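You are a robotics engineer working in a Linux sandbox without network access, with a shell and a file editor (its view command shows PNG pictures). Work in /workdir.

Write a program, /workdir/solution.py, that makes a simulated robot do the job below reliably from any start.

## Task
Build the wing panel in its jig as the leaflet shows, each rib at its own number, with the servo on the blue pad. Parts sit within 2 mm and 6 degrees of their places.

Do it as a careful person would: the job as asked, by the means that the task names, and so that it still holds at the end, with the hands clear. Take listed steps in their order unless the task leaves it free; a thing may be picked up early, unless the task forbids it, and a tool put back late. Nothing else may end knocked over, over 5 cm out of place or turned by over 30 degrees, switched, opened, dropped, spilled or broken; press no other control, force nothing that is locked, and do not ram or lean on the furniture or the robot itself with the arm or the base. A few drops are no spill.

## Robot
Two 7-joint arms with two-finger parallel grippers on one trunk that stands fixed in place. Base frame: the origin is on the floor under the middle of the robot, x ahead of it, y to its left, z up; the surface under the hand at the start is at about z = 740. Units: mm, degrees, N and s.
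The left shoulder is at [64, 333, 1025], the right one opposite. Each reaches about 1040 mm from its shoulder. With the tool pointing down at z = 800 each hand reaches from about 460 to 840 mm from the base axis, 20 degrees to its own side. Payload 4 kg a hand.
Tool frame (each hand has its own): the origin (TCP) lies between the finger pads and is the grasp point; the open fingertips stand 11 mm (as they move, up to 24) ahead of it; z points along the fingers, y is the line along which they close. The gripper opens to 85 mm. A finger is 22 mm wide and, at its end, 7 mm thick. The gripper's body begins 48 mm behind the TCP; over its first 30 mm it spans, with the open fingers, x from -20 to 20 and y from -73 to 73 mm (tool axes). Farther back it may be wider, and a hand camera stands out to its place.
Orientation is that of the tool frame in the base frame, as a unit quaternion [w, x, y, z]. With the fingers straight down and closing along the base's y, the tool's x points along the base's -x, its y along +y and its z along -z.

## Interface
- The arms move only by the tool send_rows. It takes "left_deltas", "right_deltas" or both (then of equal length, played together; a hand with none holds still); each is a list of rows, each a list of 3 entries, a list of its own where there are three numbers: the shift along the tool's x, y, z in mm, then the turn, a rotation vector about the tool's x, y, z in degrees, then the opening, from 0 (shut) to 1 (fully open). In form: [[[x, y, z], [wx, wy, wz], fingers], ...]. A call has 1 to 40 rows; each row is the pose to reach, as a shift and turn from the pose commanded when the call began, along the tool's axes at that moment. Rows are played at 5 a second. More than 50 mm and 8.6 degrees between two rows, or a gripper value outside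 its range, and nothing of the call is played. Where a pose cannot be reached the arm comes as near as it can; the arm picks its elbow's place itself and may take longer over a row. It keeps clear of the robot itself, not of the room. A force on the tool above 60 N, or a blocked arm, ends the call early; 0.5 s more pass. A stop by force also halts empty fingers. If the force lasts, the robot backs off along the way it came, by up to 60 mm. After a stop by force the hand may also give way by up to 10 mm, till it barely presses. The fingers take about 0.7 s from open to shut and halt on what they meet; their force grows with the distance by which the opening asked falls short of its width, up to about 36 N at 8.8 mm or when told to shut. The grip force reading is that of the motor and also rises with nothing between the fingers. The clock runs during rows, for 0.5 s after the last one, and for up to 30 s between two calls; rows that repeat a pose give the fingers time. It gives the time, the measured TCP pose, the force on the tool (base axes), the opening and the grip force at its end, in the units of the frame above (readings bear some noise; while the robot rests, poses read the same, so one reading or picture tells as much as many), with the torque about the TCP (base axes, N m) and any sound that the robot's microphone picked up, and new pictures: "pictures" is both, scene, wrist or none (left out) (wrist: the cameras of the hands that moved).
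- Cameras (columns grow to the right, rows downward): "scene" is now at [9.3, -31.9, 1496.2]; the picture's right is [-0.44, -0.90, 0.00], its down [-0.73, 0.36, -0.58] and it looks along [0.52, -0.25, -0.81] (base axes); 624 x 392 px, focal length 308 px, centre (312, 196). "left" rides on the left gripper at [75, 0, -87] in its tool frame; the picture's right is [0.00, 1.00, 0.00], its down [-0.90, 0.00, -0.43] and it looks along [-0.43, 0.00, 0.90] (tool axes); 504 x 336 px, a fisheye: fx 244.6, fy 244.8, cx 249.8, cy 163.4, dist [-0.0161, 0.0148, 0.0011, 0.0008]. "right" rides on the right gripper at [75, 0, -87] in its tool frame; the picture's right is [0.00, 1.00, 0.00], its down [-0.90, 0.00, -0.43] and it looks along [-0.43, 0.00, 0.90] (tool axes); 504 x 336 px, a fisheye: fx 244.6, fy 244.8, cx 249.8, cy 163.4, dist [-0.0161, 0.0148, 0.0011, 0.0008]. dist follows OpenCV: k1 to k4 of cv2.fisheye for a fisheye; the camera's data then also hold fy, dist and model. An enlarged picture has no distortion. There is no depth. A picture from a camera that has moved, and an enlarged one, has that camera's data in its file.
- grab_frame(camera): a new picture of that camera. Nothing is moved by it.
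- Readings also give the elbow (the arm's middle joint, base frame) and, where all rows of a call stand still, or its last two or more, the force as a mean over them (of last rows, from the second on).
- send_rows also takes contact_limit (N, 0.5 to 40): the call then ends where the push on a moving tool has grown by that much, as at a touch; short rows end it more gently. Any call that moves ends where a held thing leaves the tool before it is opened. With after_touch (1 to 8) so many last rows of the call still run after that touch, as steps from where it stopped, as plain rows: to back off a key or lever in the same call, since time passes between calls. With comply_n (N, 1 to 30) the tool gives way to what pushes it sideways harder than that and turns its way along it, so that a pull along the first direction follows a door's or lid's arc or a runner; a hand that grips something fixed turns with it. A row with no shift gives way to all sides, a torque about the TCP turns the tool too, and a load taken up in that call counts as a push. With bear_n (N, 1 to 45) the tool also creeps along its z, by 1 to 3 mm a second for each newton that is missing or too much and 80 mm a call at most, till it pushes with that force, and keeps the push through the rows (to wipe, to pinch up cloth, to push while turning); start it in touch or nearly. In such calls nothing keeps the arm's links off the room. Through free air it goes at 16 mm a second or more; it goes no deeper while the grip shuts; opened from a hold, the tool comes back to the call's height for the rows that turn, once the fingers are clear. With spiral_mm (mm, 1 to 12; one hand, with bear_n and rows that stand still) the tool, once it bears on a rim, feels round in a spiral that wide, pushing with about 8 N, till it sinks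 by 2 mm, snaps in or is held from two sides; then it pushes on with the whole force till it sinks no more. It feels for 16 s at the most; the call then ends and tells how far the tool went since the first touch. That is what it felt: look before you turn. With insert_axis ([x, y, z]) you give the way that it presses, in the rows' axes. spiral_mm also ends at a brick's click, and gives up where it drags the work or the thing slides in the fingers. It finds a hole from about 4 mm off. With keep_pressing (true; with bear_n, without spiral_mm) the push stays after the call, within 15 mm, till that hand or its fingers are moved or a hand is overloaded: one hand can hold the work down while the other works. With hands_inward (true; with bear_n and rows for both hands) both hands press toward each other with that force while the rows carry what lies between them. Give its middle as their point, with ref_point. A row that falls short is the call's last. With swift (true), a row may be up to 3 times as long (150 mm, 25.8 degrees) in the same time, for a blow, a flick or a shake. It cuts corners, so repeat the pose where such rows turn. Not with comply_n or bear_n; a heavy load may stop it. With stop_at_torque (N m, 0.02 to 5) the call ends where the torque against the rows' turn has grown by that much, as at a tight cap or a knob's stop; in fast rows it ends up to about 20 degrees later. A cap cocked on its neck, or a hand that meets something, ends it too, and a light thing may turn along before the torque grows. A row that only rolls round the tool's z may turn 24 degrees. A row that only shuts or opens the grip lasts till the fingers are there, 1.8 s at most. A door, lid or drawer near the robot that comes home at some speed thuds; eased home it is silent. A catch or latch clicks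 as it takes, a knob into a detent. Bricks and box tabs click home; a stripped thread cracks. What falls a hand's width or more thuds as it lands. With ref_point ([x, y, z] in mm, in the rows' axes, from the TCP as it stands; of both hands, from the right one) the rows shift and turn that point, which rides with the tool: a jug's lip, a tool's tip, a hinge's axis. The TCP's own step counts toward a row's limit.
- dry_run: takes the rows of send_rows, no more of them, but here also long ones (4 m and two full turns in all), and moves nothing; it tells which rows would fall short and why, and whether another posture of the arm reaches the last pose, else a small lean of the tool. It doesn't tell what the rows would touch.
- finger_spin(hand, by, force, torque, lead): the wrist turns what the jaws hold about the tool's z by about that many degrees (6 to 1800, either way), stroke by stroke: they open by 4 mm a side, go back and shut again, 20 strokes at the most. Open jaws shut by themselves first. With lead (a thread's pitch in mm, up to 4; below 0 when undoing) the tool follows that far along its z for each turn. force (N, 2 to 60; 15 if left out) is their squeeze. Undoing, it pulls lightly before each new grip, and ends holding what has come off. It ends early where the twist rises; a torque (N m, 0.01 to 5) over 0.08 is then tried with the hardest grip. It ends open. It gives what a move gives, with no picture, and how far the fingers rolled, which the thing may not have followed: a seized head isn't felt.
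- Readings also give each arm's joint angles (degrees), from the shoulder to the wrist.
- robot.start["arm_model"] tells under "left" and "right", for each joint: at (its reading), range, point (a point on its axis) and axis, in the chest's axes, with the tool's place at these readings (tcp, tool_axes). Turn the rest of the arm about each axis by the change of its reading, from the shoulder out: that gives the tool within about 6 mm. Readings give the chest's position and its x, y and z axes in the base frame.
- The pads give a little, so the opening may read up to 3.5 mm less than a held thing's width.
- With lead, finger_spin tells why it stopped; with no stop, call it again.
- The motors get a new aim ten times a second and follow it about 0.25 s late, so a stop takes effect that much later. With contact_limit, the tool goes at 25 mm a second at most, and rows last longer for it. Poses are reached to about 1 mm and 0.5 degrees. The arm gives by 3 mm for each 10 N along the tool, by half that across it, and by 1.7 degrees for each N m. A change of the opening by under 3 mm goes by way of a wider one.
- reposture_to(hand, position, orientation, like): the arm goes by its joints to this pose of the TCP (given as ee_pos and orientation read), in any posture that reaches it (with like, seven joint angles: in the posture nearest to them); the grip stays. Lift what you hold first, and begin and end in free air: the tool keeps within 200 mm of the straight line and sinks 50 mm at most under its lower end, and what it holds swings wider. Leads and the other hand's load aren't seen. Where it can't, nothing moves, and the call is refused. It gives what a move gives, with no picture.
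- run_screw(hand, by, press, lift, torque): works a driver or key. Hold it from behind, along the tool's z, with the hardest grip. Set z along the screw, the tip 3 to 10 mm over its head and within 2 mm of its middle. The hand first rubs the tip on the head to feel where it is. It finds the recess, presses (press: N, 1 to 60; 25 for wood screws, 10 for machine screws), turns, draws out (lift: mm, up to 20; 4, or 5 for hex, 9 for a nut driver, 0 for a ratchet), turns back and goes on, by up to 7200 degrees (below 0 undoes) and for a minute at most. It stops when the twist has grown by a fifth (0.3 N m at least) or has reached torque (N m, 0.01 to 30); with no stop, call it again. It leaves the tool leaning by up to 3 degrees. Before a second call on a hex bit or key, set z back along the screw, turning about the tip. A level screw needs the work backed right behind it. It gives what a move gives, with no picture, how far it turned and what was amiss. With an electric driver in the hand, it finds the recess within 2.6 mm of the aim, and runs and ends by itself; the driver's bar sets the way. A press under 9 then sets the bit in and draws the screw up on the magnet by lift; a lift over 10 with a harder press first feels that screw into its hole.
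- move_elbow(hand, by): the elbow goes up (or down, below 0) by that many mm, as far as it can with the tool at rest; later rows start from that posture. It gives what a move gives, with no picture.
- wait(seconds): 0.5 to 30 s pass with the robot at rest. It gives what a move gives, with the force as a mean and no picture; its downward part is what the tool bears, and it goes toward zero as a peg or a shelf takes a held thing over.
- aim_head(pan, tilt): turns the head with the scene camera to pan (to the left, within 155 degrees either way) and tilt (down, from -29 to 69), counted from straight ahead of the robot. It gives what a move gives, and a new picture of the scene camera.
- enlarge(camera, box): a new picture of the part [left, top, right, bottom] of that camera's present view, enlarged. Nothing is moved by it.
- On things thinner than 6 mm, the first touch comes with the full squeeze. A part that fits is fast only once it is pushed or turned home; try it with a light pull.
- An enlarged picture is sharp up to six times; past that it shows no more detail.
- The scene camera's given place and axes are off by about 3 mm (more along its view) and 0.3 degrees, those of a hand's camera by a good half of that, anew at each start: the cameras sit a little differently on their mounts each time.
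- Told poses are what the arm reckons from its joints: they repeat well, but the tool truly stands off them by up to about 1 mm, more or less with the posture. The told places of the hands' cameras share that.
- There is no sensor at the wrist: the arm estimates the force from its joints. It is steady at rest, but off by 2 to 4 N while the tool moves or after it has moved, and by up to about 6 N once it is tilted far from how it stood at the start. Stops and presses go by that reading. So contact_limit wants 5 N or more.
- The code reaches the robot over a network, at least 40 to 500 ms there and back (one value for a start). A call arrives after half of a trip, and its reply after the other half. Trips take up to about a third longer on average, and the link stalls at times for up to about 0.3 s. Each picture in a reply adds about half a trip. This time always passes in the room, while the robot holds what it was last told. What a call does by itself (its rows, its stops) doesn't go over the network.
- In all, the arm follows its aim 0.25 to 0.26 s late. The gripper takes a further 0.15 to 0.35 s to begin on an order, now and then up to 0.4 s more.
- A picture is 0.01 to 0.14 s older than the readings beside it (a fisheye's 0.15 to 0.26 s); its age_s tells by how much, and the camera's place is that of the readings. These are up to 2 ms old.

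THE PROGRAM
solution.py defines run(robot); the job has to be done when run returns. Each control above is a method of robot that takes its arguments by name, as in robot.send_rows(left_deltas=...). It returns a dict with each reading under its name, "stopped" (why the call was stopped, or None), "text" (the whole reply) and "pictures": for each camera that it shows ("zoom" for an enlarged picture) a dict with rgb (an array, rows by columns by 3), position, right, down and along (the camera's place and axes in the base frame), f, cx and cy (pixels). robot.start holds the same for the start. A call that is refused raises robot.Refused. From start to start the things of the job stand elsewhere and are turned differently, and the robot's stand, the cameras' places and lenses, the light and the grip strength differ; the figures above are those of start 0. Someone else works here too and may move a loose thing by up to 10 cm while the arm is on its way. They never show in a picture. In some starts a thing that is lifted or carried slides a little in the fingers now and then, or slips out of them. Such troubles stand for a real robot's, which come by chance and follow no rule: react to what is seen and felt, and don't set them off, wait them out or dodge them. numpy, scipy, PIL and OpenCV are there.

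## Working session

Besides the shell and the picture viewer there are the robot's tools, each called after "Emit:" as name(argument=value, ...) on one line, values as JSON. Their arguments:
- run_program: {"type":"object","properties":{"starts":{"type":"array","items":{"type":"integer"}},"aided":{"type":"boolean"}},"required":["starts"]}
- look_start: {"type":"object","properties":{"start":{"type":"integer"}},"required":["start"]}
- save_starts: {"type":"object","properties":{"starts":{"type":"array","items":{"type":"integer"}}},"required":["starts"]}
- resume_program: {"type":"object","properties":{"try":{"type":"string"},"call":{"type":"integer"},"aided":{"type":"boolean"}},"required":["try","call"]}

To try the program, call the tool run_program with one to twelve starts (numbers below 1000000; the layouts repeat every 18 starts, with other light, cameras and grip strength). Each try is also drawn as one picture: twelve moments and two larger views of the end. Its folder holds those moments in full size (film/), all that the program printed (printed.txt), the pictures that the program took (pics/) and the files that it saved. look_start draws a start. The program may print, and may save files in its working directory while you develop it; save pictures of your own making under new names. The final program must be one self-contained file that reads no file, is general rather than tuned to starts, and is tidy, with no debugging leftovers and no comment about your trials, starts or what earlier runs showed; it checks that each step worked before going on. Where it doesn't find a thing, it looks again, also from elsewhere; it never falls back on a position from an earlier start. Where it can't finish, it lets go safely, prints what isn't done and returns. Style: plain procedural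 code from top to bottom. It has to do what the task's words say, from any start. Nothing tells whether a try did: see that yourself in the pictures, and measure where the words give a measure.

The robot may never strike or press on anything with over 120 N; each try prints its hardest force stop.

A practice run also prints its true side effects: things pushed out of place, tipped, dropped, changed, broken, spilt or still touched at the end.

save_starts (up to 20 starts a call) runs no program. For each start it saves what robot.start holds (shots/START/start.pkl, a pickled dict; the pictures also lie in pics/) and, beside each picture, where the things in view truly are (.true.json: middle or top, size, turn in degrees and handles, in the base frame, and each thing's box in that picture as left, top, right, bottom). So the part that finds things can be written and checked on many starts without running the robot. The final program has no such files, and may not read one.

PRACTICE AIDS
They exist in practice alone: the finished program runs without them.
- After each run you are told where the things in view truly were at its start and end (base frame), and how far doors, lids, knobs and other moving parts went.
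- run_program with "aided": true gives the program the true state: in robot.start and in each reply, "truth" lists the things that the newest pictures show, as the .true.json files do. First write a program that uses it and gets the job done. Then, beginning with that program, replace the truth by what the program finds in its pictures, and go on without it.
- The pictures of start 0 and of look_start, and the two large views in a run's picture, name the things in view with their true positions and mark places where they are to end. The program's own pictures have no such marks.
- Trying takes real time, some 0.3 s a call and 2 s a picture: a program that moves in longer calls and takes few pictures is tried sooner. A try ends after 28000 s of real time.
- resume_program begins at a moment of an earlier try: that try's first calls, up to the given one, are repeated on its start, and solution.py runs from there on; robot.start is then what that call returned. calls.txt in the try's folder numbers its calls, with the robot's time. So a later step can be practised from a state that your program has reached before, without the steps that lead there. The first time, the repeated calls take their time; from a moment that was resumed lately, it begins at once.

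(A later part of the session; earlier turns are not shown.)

```bash
cd /workdir; cat src/c_fit.py src/d_hand.py src/e_motion.py
```

```text
# ---------------------------------------------------------------- pictures and edge fitting

def project(view, points):
    local = (points - view['pose'][:3, 3]) @ view['pose'][:3, :3]
    radius = length(local[..., :2]) + 1e-9
    if view['dist'] is None:
        scale = 1 / np.maximum(local[..., 2], 1e-3)
    else:
        angle = np.arctan2(radius, local[..., 2])
        scale = angle * np.polyval(np.r_[view['dist'][::-1], 1], angle ** 2) / radius
    return view['centre'] + view['focal'] * local[..., :2] * scale[..., None]


def in_picture(view, pixels, border=3):
    size = np.array(view['image'].shape[1::-1])
    inside = np.all((pixels > border) & (pixels < size - border), -1)
    return inside if view['dist'] is None else inside & (length(pixels - view['centre']) < 245)


def sample(image, pixels):
    count = pixels.size // 2
    grid = np.resize(np.r_[pixels.ravel() - 0.5, 0, 0].astype(np.float32), (count // 512 + 1, 512, 2))
    values = cv2.remap(image, grid, None, cv2.INTER_LINEAR, borderMode=cv2.BORDER_REPLICATE)
    return values.reshape(-1, *image.shape[2:])[:count].reshape(pixels.shape[:-1] + image.shape[2:])


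def hidden(eye, points, things, margin=0.0):
    """Whether a solid of the things, grown by margin, stands between the eye and each point."""
    covered = np.zeros(len(points), bool)
    for thing in things:
        for solid in thing['solids']:
            back = inverse(thing['pose'] @ solid['pose'])
            start = apply(back, eye)
            ways = apply(back, points) - start + 1e-9
            cuts = (np.array([solid['low'] - margin, solid['high'] + margin])[:, None] - start) / ways
            enter = cuts.min(0).max(1)
            leave = np.minimum(cuts.max(0).min(1), 1 - (0.3 + margin) / length(ways))
            hit = np.nonzero((enter > 0) & (leave > enter) & ~covered)[0]
            depths = enter[hit, None] + (leave - enter)[hit, None] * np.linspace(0, 1, 6)
            covered[hit] = within(solid, start + depths[..., None] * ways[hit, None]).any(1)
    return covered


def visible_edges(view, thing, pose, others):
    """The edge points of the thing that show in the view."""
    edges = thing['edges'] @ pose[:3, :3].T
    edges[:, 0] += pose[:3, 3]
    eye = view['pose'][:3, 3]
    sight = unit(eye - edges[:, 0])
    facing = np.einsum('nij,nj->ni', edges[:, 2:], sight)
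    bend = np.sum(edges[:, 2] * edges[:, 3], 1)
    outline = (facing.max(1) > 0) & (facing.min(1) <= 0)
    crease = (facing.min(1) > 0.1) & (bend < 0.5)
    end_on = np.abs(np.sum(unit(edges[:, 1]) * sight, 1)) > 0.97
    keep = (outline | crease | (bend > 0.99999)) & ~end_on & in_picture(view, project(view, edges[:, 0]))
    keep &= sight @ view['pose'][:3, 2] < -0.2
    edges, outline = edges[keep], outline[keep]
    lifted = edges[:, 0] + 0.4 * unit(edges[:, 2] + edges[:, 3])
    keep = ~hidden(eye, lifted, [dict(thing, pose=pose)]) & ~hidden(eye, lifted, view['hands'], 1.5)
    keep &= ~hidden(eye, lifted, others)
    return edges[keep], outline[keep]


def edge_evidence(view, thing, pose, others, pivot, doubt):
    """For each visible edge point: how a pose step moves it across its edge in the picture,
    and the offsets and strengths of the picture's edges near it."""
    edges, outline = visible_edges(view, thing, pose, others)
    if len(edges) == 0:
        return np.zeros((0, 6)), np.zeros((0, 5)), np.zeros((0, 5)), np.zeros(0, bool)
    points = edges[:, 0]
    pixels = project(view, points)
    slopes = np.stack([project(view, points + 0.1 * axis) - pixels for axis in np.eye(3)], -1) * 10
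    along = np.einsum('nij,nj->ni', slopes, edges[:, 1])
    across = unit(along[:, ::-1] * [1, -1])
    gain = np.einsum('ni,nij->nj', across, slopes)
    outward = np.where(np.sum(gain * (edges[:, 2] + edges[:, 3]), 1) < 0, -1, 1)[:, None]
    across, gain = across * outward, gain * outward
    rates = np.c_[gain, np.radians(np.cross(points - pivot, gain))]
    reach = np.clip(2.5 * np.sqrt(np.sum(rates @ doubt * rates, 1)) + 2, 4, 30)
    offsets = np.arange(-reach.max() - 2, reach.max() + 2, 0.5)
    taps = unit(along) * np.minimum(0.6 * length(along), 1.5)[:, None]
    line = pixels[:, None] + offsets[:, None] * across[:, None]
    colours = sum(sample(view['image'], line + tap * taps[:, None]) for tap in (-1, 0, 1)) / 3
    level = gaussian_filter1d(colours.mean(2), 4, 1) + 25
    strength = length(gaussian_filter1d(colours, 1.3, 1, order=1)) / level
    printed = np.sum(edges[:, 2] * edges[:, 3], 1) > 0.99999
    strength[printed] = 12 * gaussian_filter1d(colours[printed].mean(2), 2.2, 1, order=2) / level[printed]
    before, at, after = strength[:, :-2], strength[:, 1:-1], strength[:, 2:]
    peaks = (at > before) & (at >= after) & (at > 0) & (np.abs(offsets[1:-1]) < reach[:, None])
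    peaks &= in_picture(view, line[:, 1:-1], 2)
    weights = np.where(peaks, at ** 2 / (at ** 2 + 0.035 ** 2), 0)
    places = offsets[1:-1] + 0.25 * (before - after) / np.minimum(before - 2 * at + after, -1e-9)
    best = np.argsort(-weights, 1)[:, :5]
    weights = np.take_along_axis(weights, best, 1) * np.where(outline | printed, 1, 0.5)[:, None]
    return rates, np.take_along_axis(np.clip(places, -99, 99), best, 1), weights, outline | printed


def best_step(rates, places, weights, doubt, centre, search, tries):
    """The pose step that lays the most edge points on edges, from many trial steps at once."""
    stiffness = np.linalg.inv(doubt)
    steps = RANDOM.multivariate_normal(np.zeros(6), search, tries)
    steps[0] = 0
    products = (rates[:, :, None] * rates[:, None, :]).reshape(-1, 36)
    for blur in (3.0, 2.4, 1.9, 1.5, 1.2, 1.0, 0.8, 0.7, 0.6, 0.6)[(0 if tries > 1 else 4):]:
        closeness = weights * np.exp(-0.5 * ((places - (steps @ rates.T)[..., None]) / blur) ** 2)
        total = closeness.sum(2)
        trust = total / (total + 0.25) / (blur ** 2 + 1)
        aims = (closeness * places).sum(2) / (total + 1e-9)
        normal = (trust @ products).reshape(-1, 6, 6) + stiffness
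        steps = np.linalg.solve(normal, ((trust * aims) @ rates + stiffness @ centre)[..., None])[..., 0]
    matches = (weights * np.exp(-0.5 * ((places - (steps @ rates.T)[..., None]) / 0.9) ** 2)).max(2)
    best = np.argmax(matches.sum(1) - np.sum((steps - centre) @ stiffness * (steps - centre), 1))
    return steps[best], matches[best], np.linalg.inv(normal[best])


def reduced(view, pose, doubt):
    """The view at a scale that suits how unsure the pose is."""
    sharpness = view['focal'][0] / length(pose[:3, 3] - view['pose'][:3, 3])
    factor = 2 ** int(np.log2(max(1, sharpness * max(0.45, np.sqrt(np.trace(doubt[:3, :3]) / 3) / 4))))
    if factor > 1 and factor not in view:
        image = cv2.resize(view['image'], None, fx=1 / factor, fy=1 / factor, interpolation=cv2.INTER_AREA)
        view[factor] = dict(image=image, focal=view['focal'] / factor, centre=view['centre'] / factor)
    return {**view, **view.get(factor, {})}


def fit(thing, guess, doubt, views, others, pivot=None, tries=60):
    """Fit the thing's edges to the views. Gives the pose, the share of its outline that was
    found and the covariance that is left."""
    pivot = guess[:3, 3] if pivot is None else pivot
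    total, result = np.zeros(6), dict(pose=guess, share=0.0, count=0, doubt=doubt)
    wide = np.trace(doubt[:3, :3]) > 20
    for narrowing, count in ((1, tries), (12, 12), (100, 1)) if wide else ((1, tries), (25, 1)):
        search = doubt / narrowing
        found = [edge_evidence(reduced(view, guess, search), thing, result['pose'], others, pivot + total[:3], search)
                 for view in views]
        rates, places, weights, outline = (np.concatenate(column) for column in zip(*found))
        if outline.sum() < 8:
            return dict(result, share=0.0, count=0)
        step, matches, left = best_step(rates, places, weights, doubt, -total, search, count)
        result = dict(pose=nudge(step, pivot + total[:3]) @ result['pose'], share=matches[outline].mean(),
                      count=outline.sum(), doubt=left)
        total += step
    return result

# ---------------------------------------------------------------- the hands

BENCH = 740.0
UPPER_ARM, FOREARM, WRIST = 420.0, 314.0, 309.5
CAMERA = np.array([75.0, 0.0, -87.0])


def fingertip(gap):
    """How far the fingertips stand ahead of the TCP at this opening."""
    return np.interp(gap, [0, 10, 34, 60, 85], [24, 23.8, 22.5, 18.5, 11])


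def gripper_boxes(gap):
    """Low and high corners of the pads, their backs, knuckles, links, the body and the camera."""
    tip, half = fingertip(gap), gap / 2
    boxes = [((-20, 20), (-73, 73), (-80, -48)), ((-57, 45), (-45, 45), (-300, -80)), ((62, 100), (-45, 45), (-120, -90))]
    for side in (-1, 1):
        boxes += [((-11, 11), (side * half, side * (half + 6.5)), (tip - 38, tip)),
                  ((-7, 7), (side * half, side * (half + 13.5)), (tip - 38, tip - 5)),
                  ((-14, 14), (side * half, side * (half + 22)), (tip - 50, tip - 36)),
                  ((-18, 18), (side * half * 0.6, side * min(73, half + 46)), (-60, tip - 52))]
    return np.min(boxes, 2), np.max(boxes, 2)


def gripper(pose, gap):
    return dict(pose=pose, solids=[block(*zip(low, high)) for low, high in zip(*gripper_boxes(gap))])


def told_pose(reply, hand):
    pose = shift(reply[hand + '_ee_pos'])
    pose[:3, :3] = Rotation.from_quat(np.roll(reply[hand + '_orientation'], -1)).as_matrix()
    return pose


def make_view(picture, reply):
    pose = shift(picture['position'])
    pose[:3, :3] = Rotation.from_matrix(np.c_[picture['right'], picture['down'], picture['along']]).as_matrix()
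    fisheye = picture.get('model') == 'fisheye'
    return dict(image=picture['rgb'].astype(np.float32), pose=pose,
                dist=np.array(picture['dist']) if fisheye else None,
                focal=np.array([picture['f'], picture['fy'] if fisheye else picture['f']]),
                centre=np.array([picture['cx'], picture['cy']]),
                hands=[gripper(told_pose(reply, hand), reply[hand + '_finger_gap']) for hand in ('left', 'right')])


# ---------------------------------------------------------------- moving
# The cell is a dict with the robot, its last reply, the jig, the parts and each hand's state.

class Setback(Exception):
    """A step went wrong, and the part has to be looked for again."""


def pointing(heading, tilt=0.0):
    """The tool with its camera towards heading, tilted that way from straight down."""
    return yaw(heading) @ pitch(-tilt) @ roll(180)


def swing_and_heading(pose):
    swing = unit(np.cross(-UP, pose[:3, 2])) * np.degrees(np.arccos(np.clip(-pose[2, 2], -1, 1)))
    return swing, bearing((spin(-swing) @ pose)[:3, 0])


def wrist(cell, hand, pose):
    """Where the wrist is for a pose of the tool, seen from the shoulder."""
    return pose[:3, 3] - WRIST * pose[:3, 2] - cell[hand]['shoulder']


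def twist(cell, hand, pose):
    """About how far the last joint is turned at a pose of the tool."""
    return wrap(swing_and_heading(pose)[1] - bearing(wrist(cell, hand, pose)))


def reachable(cell, hand, pose):
    offset = wrist(cell, hand, pose)
    span = length(offset)
    if not 255 < span < 716 or offset[0] < 110 or abs(twist(cell, hand, pose)) > 150:
        return False
    droop = np.arccos((span ** 2 + FOREARM ** 2 - UPPER_ARM ** 2) / (2 * span * FOREARM))
    forearm = np.cos(droop) * offset / span - np.sin(droop) * unit(UP - offset * offset[2] / span ** 2)
    return forearm @ pose[:3, 2] > -0.33


def tool_pose(cell, hand):
    return told_pose(cell['reply'], hand)


def finger_gap(cell, hand):
    return cell['reply'][hand + '_finger_gap']


def waypoints(cell, hand, target, step, load=None):
    """Poses that go straight to the target, turning the way that the last joint allows.
    With a load (its middle, in tool axes) it is the load that goes straight and stays level."""
    start, pivot = cell[hand]['aim'], np.zeros(3) if load is None else load
    (swing, heading), (last_swing, last_heading) = swing_and_heading(start), swing_and_heading(target)
    joint = cell['reply'][hand + '_joint angles'][6] * (1 if hand == 'right' else -1)
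    turn = wrap(last_heading - heading)
    if abs(turn) > 20:
        wanted = twist(cell, hand, target) - joint + wrap(bearing(wrist(cell, hand, target))
                                                          - bearing(wrist(cell, hand, start)))
        turn = wanted + wrap(turn - wanted)
    carried = 0 if load is None else turn
    last_swing = apply(yaw(-carried), last_swing)
    first, last = apply(start, pivot), apply(target, pivot)
    angle = abs(turn) + length(last_swing - swing)
    count = int(max((length(last - first) + np.radians(angle) * length(pivot)) / step, angle / 8)) + 1
    return [shift(first + t * (last - first)) @ yaw(t * carried) @ spin(swing + t * (last_swing - swing))
            @ pointing(heading + t * (turn - carried)) @ shift(-pivot) for t in np.arange(1, count + 1) / count]


def play(cell, hand, path, **options):
    """Play a path; gives the reason if it was cut short. The aim is the pose that the arm was
    last told, drawn towards its readings."""
    arm = cell[hand]
    steps = [inverse(arm['aim']) @ pose for pose in path]
    rows = [[step[:3, 3].tolist(), turn_of(step).tolist(), arm['opening'] / 85] for step in steps]
    cell['reply'] = cell['robot'].send_rows(**{hand + '_deltas': rows}, **options)
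    error = inverse(path[-1]) @ tool_pose(cell, hand)
    off = max(length(error[:3, 3]), 2.2 * length(turn_of(error)))
    share = 1.0 if cell['reply']['stopped'] or off > 1.8 else 0.3
    arm['aim'] = path[-1] @ shift(share * error[:3, 3]) @ spin(share * turn_of(error))
    return cell['reply']['stopped'] or ('out of reach' if off > 8 else None)


def follow(cell, hand, path, **options):
    """Play a path of any length; gives the reason if it was stopped."""
    for first in range(0, len(path), 22):
        stopped = play(cell, hand, path[first:first + 22], **options)
        if stopped:
            return stopped
    return None


def move(cell, hand, target, opening=None, step=40.0, load=None):
    if opening is not None:
        cell[hand]['opening'] = float(np.clip(opening, 0, 85))
    return follow(cell, hand, waypoints(cell, hand, target, step, load) + [target] * 2)


def roll_hand(cell, hand, angle):
    """Turn the hand about the line of its fingers."""
    start, count = cell[hand]['aim'], int(abs(angle) / 8) + 1
    return follow(cell, hand, [start @ yaw(angle * min(1, (i + 1) / count)) for i in range(count + 2)])


def creep(cell, hand, target, limit=8.0):
    """Go slowly to the target. Gives the reason if a touch or a slip has ended the move."""
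    return follow(cell, hand, waypoints(cell, hand, target, 2.0), contact_limit=limit)


def set_fingers(cell, hand, opening):
    cell[hand]['opening'] = float(np.clip(opening, 0, 85))
    play(cell, hand, [cell[hand]['aim']] * 4)


def travel(cell, hand, target, opening=None):
    """Take an empty hand to the target, above all that stands on the bench."""
    level = cell['jig']['pose'][2, 3] + 95
    now = cell[hand]['aim']
    if length(now[:2, 3] - target[:2, 3]) > 5 or length(turn_of(inverse(now) @ target)) > 5:
        if now[2, 3] < level - 10:
            move(cell, hand, raised(now, level - now[2, 3]))
        if target[2, 3] < level - 10:
            move(cell, hand, raised(target, level - target[2, 3]), opening)
    move(cell, hand, target, opening)


def park_left(cell):
    park = shift(420, 480, 1080) @ pointing(-90, 50)
    now = cell['left']['aim']
    if length(now[:3, 3] - park[:3, 3]) > 20 and length(turn_of(inverse(now) @ park)) > 60:
        move(cell, 'left', shift(park[:3, 3] - now[:3, 3]) @ now)
    if length(turn_of(inverse(now) @ park)) + length(now[:3, 3] - park[:3, 3]) > 20:
        move(cell, 'left', park, opening=85)


# ---------------------------------------------------------------- keeping clear

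def placed(cell, but=()):
    """The jig and the parts whose pose is known."""
    return [cell['jig']] + [part for part in cell['parts'] if part['pose'] is not None
                            and not any(part is other for other in but)]


def core_of(part, pose=None):
    return apply(part['pose'] if pose is None else pose, part['core'])


def apart(part, pose, other):
    """The largest distance between the part's points in two poses."""
    return length(apply(pose, part['edges'][:, 0]) - apply(other, part['edges'][:, 0])).max()


def obstacle_points(things):
    return np.concatenate([apply(thing['pose'], thing.get('posts', thing['edges'][:, 0])) for thing in things])


def ground_height(points, floors=GROUND):
    """The height of the board, mat or bench under points in jig axes."""
    height = np.full(points.shape[:-1], -1000.0)
    for solid in floors[::-1]:
        over = np.all((points[..., :2] > solid['low'][:2]) & (points[..., :2] < solid['high'][:2]), -1)
        height[over] = solid['high'][2]
    return height


def box_distances(lows, highs, points):
    """Distances from points to boxes, below zero inside."""
    beyond = np.maximum(lows[:, None] - points, points - highs[:, None])
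    return length(np.maximum(beyond, 0)) + np.minimum(beyond.max(-1), 0)


def clearance(cell, pose, gap, points):
    """The room between the gripper and the points or the zones to keep out of, and its
    height above the ground."""
    lows, highs = gripper_boxes(gap)
    local = apply(inverse(pose), points)
    local = local[np.all(np.abs(local - (10, 0, -60)) < (120, 100, 115), 1)]
    corners = (lows[:, None] + CORNERS * (highs - lows)[:, None] + (CORNERS - 0.5) * (2, 2, 0)).reshape(-1, 3)
    corners = apply(inverse(cell['jig']['pose']) @ pose, corners)
    room = min(box_distances(lows, highs, local).min(initial=99), box_distances(*KEEP_OUT, corners).min())
    return room, np.min(corners[:, 2] - ground_height(corners))
```

```bash
cd /workdir; cat src/f_look.py src/g_search.py
```

```text
# ---------------------------------------------------------------- looking

def hand_view(cell, hand, picture):
    """A view from a hand's picture, with the camera where it truly sits on the hand."""
    view = make_view(picture, cell['reply'])
    tool = tool_pose(cell, hand)
    view.update(told=view['pose'], pose=tool @ cell[hand]['mount'] @ inverse(tool) @ view['pose'])
    return view


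def snap(cell, hand):
    return hand_view(cell, hand, cell['robot'].grab_frame(camera=hand)['pictures'][hand])


def zoom(cell, hand, view, points):
    """An enlarged view of the points, from the hand that has not moved since it gave view."""
    pixels = project(view, points)
    size = np.array(view['image'].shape[1::-1])
    half = np.clip(np.ptp(pixels, axis=0).max() / 2 + 8, 42, size[1] / 2)
    middle = np.clip((pixels.min(0) + pixels.max(0)) / 2, half, size - half)
    box = np.r_[middle - half, middle + half].astype(int).tolist()
    enlarged = hand_view(cell, hand, cell['robot'].enlarge(camera=hand, box=box)['pictures']['zoom'])
    enlarged['pose'] = view['pose'] @ inverse(view['told']) @ enlarged['told']
    return enlarged


def camera_at(place, heading, tilt):
    """The pose of the tool that puts its camera at the place."""
    return shift(place) @ pointing(heading, tilt) @ shift(-CAMERA)


def fit_jig(cell, view, doubt):
    jig = cell['jig']
    return fit(jig, jig['pose'], doubt, [view], placed(cell)[1:], pivot=view['pose'][:3, 3])


def anchor(cell, view):
    """Refine where the camera was from how the jig shows in its picture."""
    found = fit_jig(cell, view, spread(1.2, 0.2))
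    if found['share'] > 0.5 and found['count'] > 25:
        view['pose'] = cell['jig']['pose'] @ inverse(found['pose']) @ view['pose']
    return view


def look(cell, target, slant, along=None, distance=220.0):
    """A view of the target from the right hand. The line of sight leans as nearly as it can
    by slant (x and y, as sines), and the way along is laid across the picture."""
    obstacles = obstacle_points(placed(cell))
    now = swing_and_heading(cell['right']['aim'])[1]
    options = []
    for heading in range(-180, 180, 15):
        for tilt in (-20, -10, 0, 10, 20, 30, 40, 50, 60):
            sight = pointing(heading, tilt)[:3, :3] @ unit(np.array([-0.3, 0, 0.95]))
            cost = length(sight[:2] - slant) + abs(wrap(heading - now)) / 1500 + abs(tilt) / 600
            cost += 0 if along is None else 0.4 * abs(np.cos(np.radians(heading - bearing(along))))
            options.append((cost, camera_at(target - distance * sight, heading, tilt)))
    for _, pose in sorted(options, key=lambda option: option[0]):
        if reachable(cell, 'right', pose) and min(clearance(cell, pose, 85, obstacles)) > 20:
            travel(cell, 'right', pose, opening=85)
            return [anchor(cell, snap(cell, 'right'))]
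    return []


# ---------------------------------------------------------------- finding the jig

def jig_guesses(cell, view):
    """Poses of the jig at which its orange holders and blue pad line up with a view."""
    cells = np.stack(np.meshgrid(np.arange(150, 1050, 3.0), np.arange(-900, 900, 3.0)), -1)
    pixels = project(view, np.insert(cells, 2, BENCH - TABLE + 13, -1))
    red, green, blue = np.moveaxis(sample(view['image'], pixels) + 8, -1, 0)
    shown = in_picture(view, pixels)
    orange = cv2.blur(np.clip(2 * np.log(red / green) - 0.6, 0, 1) * shown * (green > blue), (3, 3))
    bluish = cv2.blur(np.clip(2 * np.log(blue / red) - 0.2, 0, 1) * shown * (blue > green), (5, 5))
    marks = [(orange, holder) for holder in cell['jig']['holders']] + [(bluish, PAD[:3, 3])]
    guesses = []
    for angle in range(-180, 180, 2):
        score = 0
        for colour, mark in marks:
            x, y, _ = np.round(apply(yaw(angle), mark) / 3).astype(int)
            score = score + np.roll(np.minimum(colour, 0.5), (-y, -x), (0, 1))
        best = np.unravel_index(np.argmax(score), score.shape)
        guesses.append((score[best], shift(*cells[best], BENCH - TABLE) @ yaw(angle)))
    return [pose for _, pose in sorted(guesses, key=lambda guess: -guess[0])[:3]]


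def find_jig(cell):
    """Look over the bench from one place after another until the jig shows."""
    jig = cell['jig']
    for x, y in ((520, -320), (520, -560), (520, -80), (680, -320), (520, 120)):
        move(cell, 'right', camera_at([x, y, BENCH + 430], 0, 20), opening=85)
        view = snap(cell, 'right')
        fits = [fit(jig, guess, spread(5, (0.3, 0.3, 1.5)), [view], []) for guess in jig_guesses(cell, view)]
        best = max(fits, key=lambda found: found['share'] * found['count'])
        if best['share'] > 0.5 and best['count'] > 120:
            jig['pose'] = best['pose']
            return True
    return False


def calibrate(cell):
    """Measure the jig, and how the right camera sits on its hand, from three sides and a touch."""
    jig, arm = cell['jig'], cell['right']
    sights = []
    for heading, x, y in ((-90, 40, -40), (90, 40, 40), (0, 70, 0)):
        move(cell, 'right', jig['pose'] @ camera_at([x, y, 250], heading, 12))
        view = snap(cell, 'right')
        found = fit_jig(cell, view, spread(4, 0.5))
        if found['share'] > 0.5:
            sights.append((tool_pose(cell, 'right'), found['pose']))
    touched = touch_board(cell)

    def misfits(steps):
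        pose, mount = nudge(steps[:6], jig['pose'][:3, 3]) @ jig['pose'], nudge(steps[6:], CAMERA)
        errors = [steps[6:9] / 2.5, steps[9:] / 0.25, pose[2, :2] / 0.001]
        for tool, seen in sights:
            error = inverse(pose) @ tool @ mount @ inverse(tool) @ seen
            errors += [error[:3, 3] / 0.4, turn_of(error) / 0.1]
        if touched is not None:
            errors.append([apply(inverse(pose), touched)[2] / 0.1])
        return np.concatenate(errors)

    steps = least_squares(misfits, np.zeros(12)).x
    jig['pose'] = nudge(steps[:6], jig['pose'][:3, 3]) @ jig['pose']
    arm['mount'] = nudge(steps[6:], CAMERA)
    return len(sights) > 1


def touch_board(cell):
    """The point at which the shut fingertips feel the board."""
    spot = cell['jig']['pose'] @ shift(-20, -19, 12 + fingertip(0)) @ pointing(0)
    travel(cell, 'right', spot, opening=0)
    touched = creep(cell, 'right', raised(spot, -22), limit=6)
    tip = apply(tool_pose(cell, 'right'), [0, 0, fingertip(0)])
    move(cell, 'right', raised(spot, 60))
    return tip if touched else None

# ---------------------------------------------------------------- colours
# A tone is log(red / green), log(blue / green) and the log of the brightness, all three
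# counted from the green mat. Each material has a line of tones between its shade and its light.

TONES = dict(mat=[(-0.05, -0.02, -0.6), (0.07, 0.02, 0.4)],
             grey=[(0.37, 0.13, 0.35), (0.39, 0.11, 1.3)],
             walnut=[(0.72, -0.35, -0.8), (0.58, 0.02, 0.4)],
             red=[(1.3, -0.15, -0.6), (1.0, 0.04, 0.45)],
             balsa=[(0.5, -0.2, 0.3), (0.45, -0.03, 1.1)],
             ply=[(0.6, -0.02, 0.25), (0.61, -0.27, -0.55), (0.52, -0.18, 0.3), (0.5, -0.14, 0.9)],
             spruce=[(0.57, -0.45, 0.2), (0.52, -0.28, 0.95)],
             carbon=[(0.34, 0.15, -0.9), (0.35, 0.15, 0.1)],
             blue=[(-0.5, 0.35, -0.7), (-0.3, 0.55, 0.9)])
TONE_SPREAD = dict(red=(0.17, 0.1, 0.2), blue=(0.3, 0.15, 0.3), walnut=(0.07, 0.1, 0.2), mat=(0.09, 0.06, 0.2))


def tones(view):
    if 'tones' not in view:
        red, green, blue = np.moveaxis(np.log(cv2.GaussianBlur(view['image'], (0, 0), 0.6) + 4), -1, 0)
        tone = np.stack([red - green, blue - green, (red + green + blue) / 3], -1)
        mat = tone[(tone[..., 0] < -0.18) & (tone[..., 1] < -0.1) & (tone[..., 2] > 3.3)]
        view['tones'] = tone - np.median(mat, 0) if len(mat) > 1500 else None
    return view['tones']


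def tone_distance(tone, colour):
    scale = np.array(TONE_SPREAD.get(colour, (0.055, 0.07, 0.2)))
    line = np.array(TONES[colour]) / scale
    distances = []
    for start, way in zip(line, np.diff(line, axis=0)):
        offsets = tone / scale - start
        distances.append(length(offsets - np.clip(offsets @ way / (way @ way), 0, 1)[..., None] * way))
    return np.min(distances, 0)


def looks_like(tone, colour):
    distance = tone_distance(tone, colour)
    return (distance < 2.6) & (distance < tone_distance(tone, 'mat')) & (distance < tone_distance(tone, 'grey'))


def colour_share(part, pose, views, others):
    """How much of the part's middle, where it shows, has the part's colour."""
    points, found = apply(pose, part['core']), []
    for view in views:
        pixels = project(view, points)
        shown = in_picture(view, pixels) & ~hidden(view['pose'][:3, 3], points, view['hands'] + others, 0.5)
        if tones(view) is not None:
            found += list(looks_like(sample(tones(view), pixels[shown]), part['colour']))
    return np.mean(found) if found else 0.0


# ---------------------------------------------------------------- searching

def blind_spots(view, things):
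    """The pixels that show one of the things."""
    mask = np.zeros(view['image'].shape[:2], np.uint8)
    for thing in things:
        for solid in thing.get('masks', thing['solids']):
            size = solid['high'] - solid['low']
            axis = np.argmax(size)
            count = int(size[axis] / 25) + 1
            steps = (CORNERS + np.arange(count)[:, None, None] * np.eye(3)[axis]) / np.insert([1, 1], axis, count)
            pieces = apply(thing['pose'] @ solid['pose'], solid['low'] + steps * size)
            ahead = ((pieces - view['pose'][:3, 3]) @ view['pose'][:3, 2]).min(1) > 0
            for piece in project(view, pieces[ahead]):
                cv2.fillConvexPoly(mask, cv2.convexHull(piece.astype(np.int32)), 1)
    return cv2.dilate(mask, np.ones((5, 5), np.uint8))


def coloured_points(cell, part, views, middle):
    """Points around middle (jig axes) that show the part's colour from several sides
    and belong to nothing known."""
    steps = np.arange(-260, 260, 2.0)
    points = np.stack(np.meshgrid(middle[0] + steps, middle[1] + steps, np.arange(TABLE + 2, 48, 2.5)), -1).reshape(-1, 3)
    points = points[(points[:, 2] > ground_height(points) + 1) & (ground_height(points) > -100) & (points[:, 0] < 340)]
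    points = apply(cell['jig']['pose'], points)
    votes = np.zeros((len(points), 2))
    for view in views[::-1]:
        if tones(view) is None or view['dist'] is None:
            continue
        seeing = blind_spots(view, placed(cell, [part]) + view['hands']) == 0
        like = (looks_like(tones(view), part['colour']) & (seeing | (part['colour'] == 'blue'))).astype(np.float32)
        pixels = project(view, points)
        shown = in_picture(view, pixels) & (length(points - view['pose'][:3, 3]) < 450)
        found = sample(np.dstack([cv2.dilate(like, np.ones((2, 2))), seeing]).astype(np.float32), pixels + 0.5)
        votes += shown[:, None] * np.c_[found[:, 0] > 0.4, (found[:, 0] <= 0.4) & (found[:, 1] > 0.9)]
        keep = votes[:, 1] <= 1 + votes[:, 0] / 2
        points, votes = points[keep], votes[keep]
    return points[(votes[:, 0] >= 2) & (votes[:, 0] >= 3 * votes[:, 1])]


def line_guesses(part, points):
    """Poses that lay the part's length along rows of the points, the fullest row first."""
    span, radius = part['size'][0], max(3.0, part['size'][1:].max() / 3)
    points = points[RANDOM.permutation(len(points))[:4000]]
    guesses = []
    while len(guesses) < 3 and len(points) > 15:
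        first, second = points[RANDOM.integers(len(points), size=(2, 20000))]
        apart = length(second - first)
        pairs = np.nonzero((apart > 0.3 * span) & (apart < span) & (np.abs(second - first)[:, 2] < 0.5 * apart))[0]
        best, row = 0, None
        for pair in pairs[:700]:
            offsets = points - (first[pair] + second[pair]) / 2
            along = offsets @ unit(second[pair] - first[pair])
            near = (np.sum(offsets ** 2, 1) - along ** 2 < radius ** 2) & (np.abs(along) < span - apart[pair] / 2)
            score = len(np.unique(along[near] // 8)) * 8 / span + 0.05 * np.log(near.sum())
            if score > best:
                best, row = score, near
        if best < 0.55:
            break
        middle = points[row].mean(0)
        way = np.linalg.svd(points[row] - middle, full_matrices=False)[2][0]
        ends = np.percentile((points[row] - middle) @ way, [1, 99])
        slack = max(0, span - np.ptp(ends)) / 2
        for slide in (-slack, 0, slack) if slack > 12 else [0]:
            guesses.append(line_pose(middle + (ends.mean() + slide) * way, way))
        offsets = (points - middle - np.outer((points - middle) @ way, way)) * (1, 1, 0.3)
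        points = points[(length(offsets) > 1.5 * radius) | (np.abs((points - middle) @ way) > span / 2 + 10)]
    return guesses


def blob_guesses(cell, points):
    """Upright poses at the thickest cluster of points that is not the pad."""
    local = apply(inverse(cell['jig']['pose'] @ PAD), points)
    points = points[np.any(np.abs(local) > (24, 18, 99), 1) | (local[:, 2] > 6)]
    points = points[RANDOM.permutation(len(points))[:1500]]
    if len(points) < 20:
        return []
    near = length(points[:, None] - points) < 16
    return [shift(points[near[np.argmax(near.sum(1))]].mean(0) - 2 * UP)]


def attitudes(part, pose):
    """The ways in which the part may lie along the line of a pose."""
    if part['kind'] == 'servo':
        return [pose @ yaw(angle) for angle in range(0, 180, 20)]
    ends = END_FOR_END if part['kind'] in ('rib', 'edge') else END_FOR_END[:1]
    angles = dict(top=(0, 45), edge=(0, 90, 180, 270)).get(part['kind'], (0, 45, 90, 180, 270, 315))
    return [level_line(pose) @ end @ roll(angle) for end in ends for angle in angles]


def resting(cell, part, pose):
    """The pose near this one in which the part would lie still on the ground or on the rests."""
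    jig = cell['jig']
    local = inverse(jig['pose']) @ pose
    heading, face = shift(local[:3, 3]) @ yaw(bearing(local[:3, 0])), roll(90 * np.round(roll_of(local) / 90))
    points, slopes = apply(heading @ face, part['edges'][:, 0]), np.linspace(-0.2, 0.2, 401)
    lifts = np.max(ground_height(points, jig['floors']) - points[:, 2] - slopes[:, None] * part['edges'][:, 0, 0], 1)
    best = np.argmin(lifts)
    return jig['pose'] @ raised(heading, lifts[best]) @ pitch(-np.degrees(np.arctan(slopes[best]))) @ face


def match(cell, part, guess, views, shifts, rolling=12.0):
    """Fit the part to the views. The score favours a part that lies still and upright."""
    others, rest = placed(cell, [part]), resting(cell, part, guess)
    tipping, turning = np.degrees(np.array(shifts[:0:-1]) / max(part['size'][0] / 2, 25))
    starts = [(guess, spread(shifts, (rolling, tipping, turning), level_line(guess)))]
    if 1 < apart(part, guess, rest) < 3 * shifts[2] + 2:
        starts.append((rest, spread((*shifts[:2], 0.3), (1, 0.15, turning), level_line(rest))))
    fits = [fit(part, start, doubt, views, others) for start, doubt in starts]
    for found in fits:
        rest = resting(cell, part, found['pose'])
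        still = apart(part, found['pose'], rest) < 2.6
        points = apply(inverse(cell['jig']['pose']) @ found['pose'], part['handle'])
        sunk = max(0, np.max(ground_height(points) - points[:, 2]) - 2.5)
        upright = max((found['pose'] @ alike)[2, 2] for alike in part['alike'])
        toppled = (1 - upright) * (0.05 if part['kind'] == 'edge' else 0.02)
        found['colour'] = colour_share(part, found['pose'], views, others)
        score = found['share'] * min(1, found['count'] / 40) - 0.05 * (not still) - 0.03 * sunk - toppled
        found.update(part=part, pose=rest if still else found['pose'],
                     score=score * (0.6 + 0.4 * min(1, found['colour'] / 0.6)))
    return max(fits, key=lambda found: found['score'])


def best_match(cell, candidates, views, shifts):
    return max((match(cell, part, guess, views, shifts) for part, guess in candidates),
               key=lambda found: found['score'], default=dict(score=0.0))


def identify(cell, parts, pose, views):
    """Which of the parts lies along the pose, where along it and which side up."""
    found = best_match(cell, [(part, guess) for part in parts for guess in attitudes(part, pose)], views, (5, 5, 5))
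    reach = int(found['part']['size'][0] / 34)
    slides = [(found['part'], found['pose'] @ shift(12 * step, 0, 0)) for step in range(-reach, reach + 1)]
    pose = best_match(cell, slides, views, (5, 1.5, 1.5))['pose']
    return best_match(cell, [(part, guess) for part in parts for guess in attitudes(part, pose)], views, (3, 2, 2))


def close_views(cell, part, pose):
    """Views and enlargements of the part from both sides."""
    along, views = pose[:3, 0], []
    across = unit(np.cross(along, UP))
    reach, long = min(part['size'][0] / 2, 85) + 12, part['size'][0] == SPAN
    for side in (-1, 1):
        middle = pose[:3, 3] + 112 * long * side * along
        slant = side * (0.5 * across - 0.3 * long * along)
        for view in look(cell, (middle + pose[:3, 3]) / 2, slant[:2], along, 200):
            views += [view, zoom(cell, 'right', view, [middle - reach * along, middle + reach * along])]
    return views


def confirm(cell, part, views, doubt=2.0):
    """Refine the pose of a part where the views show it; forget it where they show that it has gone."""
    found = match(cell, part, part['pose'], views, (doubt, doubt, doubt), 3.0)
    if found['count'] < 40:
        return False
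    there = found['share'] > 0.48 and found['colour'] > 0.25
    part['last'], part['pose'] = part['pose'], found['pose'] if there else None
    return there


def look_round(cell, middle):
    """Views of a place (jig axes) from four sides; parts that have gone from there are forgotten."""
    target, views = apply(cell['jig']['pose'], [*middle, -10]), []
    for slant in ((0.45, 0), (0, 0.45), (-0.35, 0), (0, -0.45)):
        views += look(cell, target, slant, distance=250)
    for part in placed(cell)[1:]:
        if length(part['pose'][:2, 3] - target[:2]) < 170:
            confirm(cell, part, views, 1.2)
    return views


def search_at(cell, part, middle, views):
    """Whether the part shows around a place. Other lost parts that turn up are noted too."""
    best = dict(score=0.0)
    for _ in range(4):
        points = coloured_points(cell, part, views, middle)
        guesses = blob_guesses(cell, points) if part['kind'] == 'servo' else line_guesses(part, points)
        near = [view for view in views if view['dist'] is not None][-5:]
        rough = best_match(cell, [(part, pose) for guess in guesses for pose in attitudes(part, guess)[::2]],
                           near, (4, 3, 4))
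        if rough['score'] < 0.25:
            break
        close = close_views(cell, part, rough['pose'])
        views += close
        lost = [other for other in cell['parts'] if other['pose'] is None and other['colour'] == part['colour']]
        found = identify(cell, lost, rough['pose'], close + near[-2:])
        if found['score'] > 0.58:
            found['part']['pose'] = found['pose']
        if part['pose'] is not None:
            return True
        if found['part'] is part and found['score'] > best['score']:
            best = found
    if best['score'] > 0.47:
        part['pose'] = best['pose']
    return part['pose'] is not None


def search(cell, part):
    """Look for a lost part, first around where it was last and then all over the bench."""
    last = np.clip(apply(inverse(cell['jig']['pose']), part['last'][:3, 3])[:2], (-120, -520), (110, 340))
    places = [(20, y) for y in (-700, -500, -300, -100, 100, 320)] + [(-120, y) for y in (-350, -100, 150)]
    views = []
    for middle in [last] + sorted(places, key=lambda place: length(place - last)):
        views += look_round(cell, middle)
        if search_at(cell, part, middle, views):
            return True
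    return False
```

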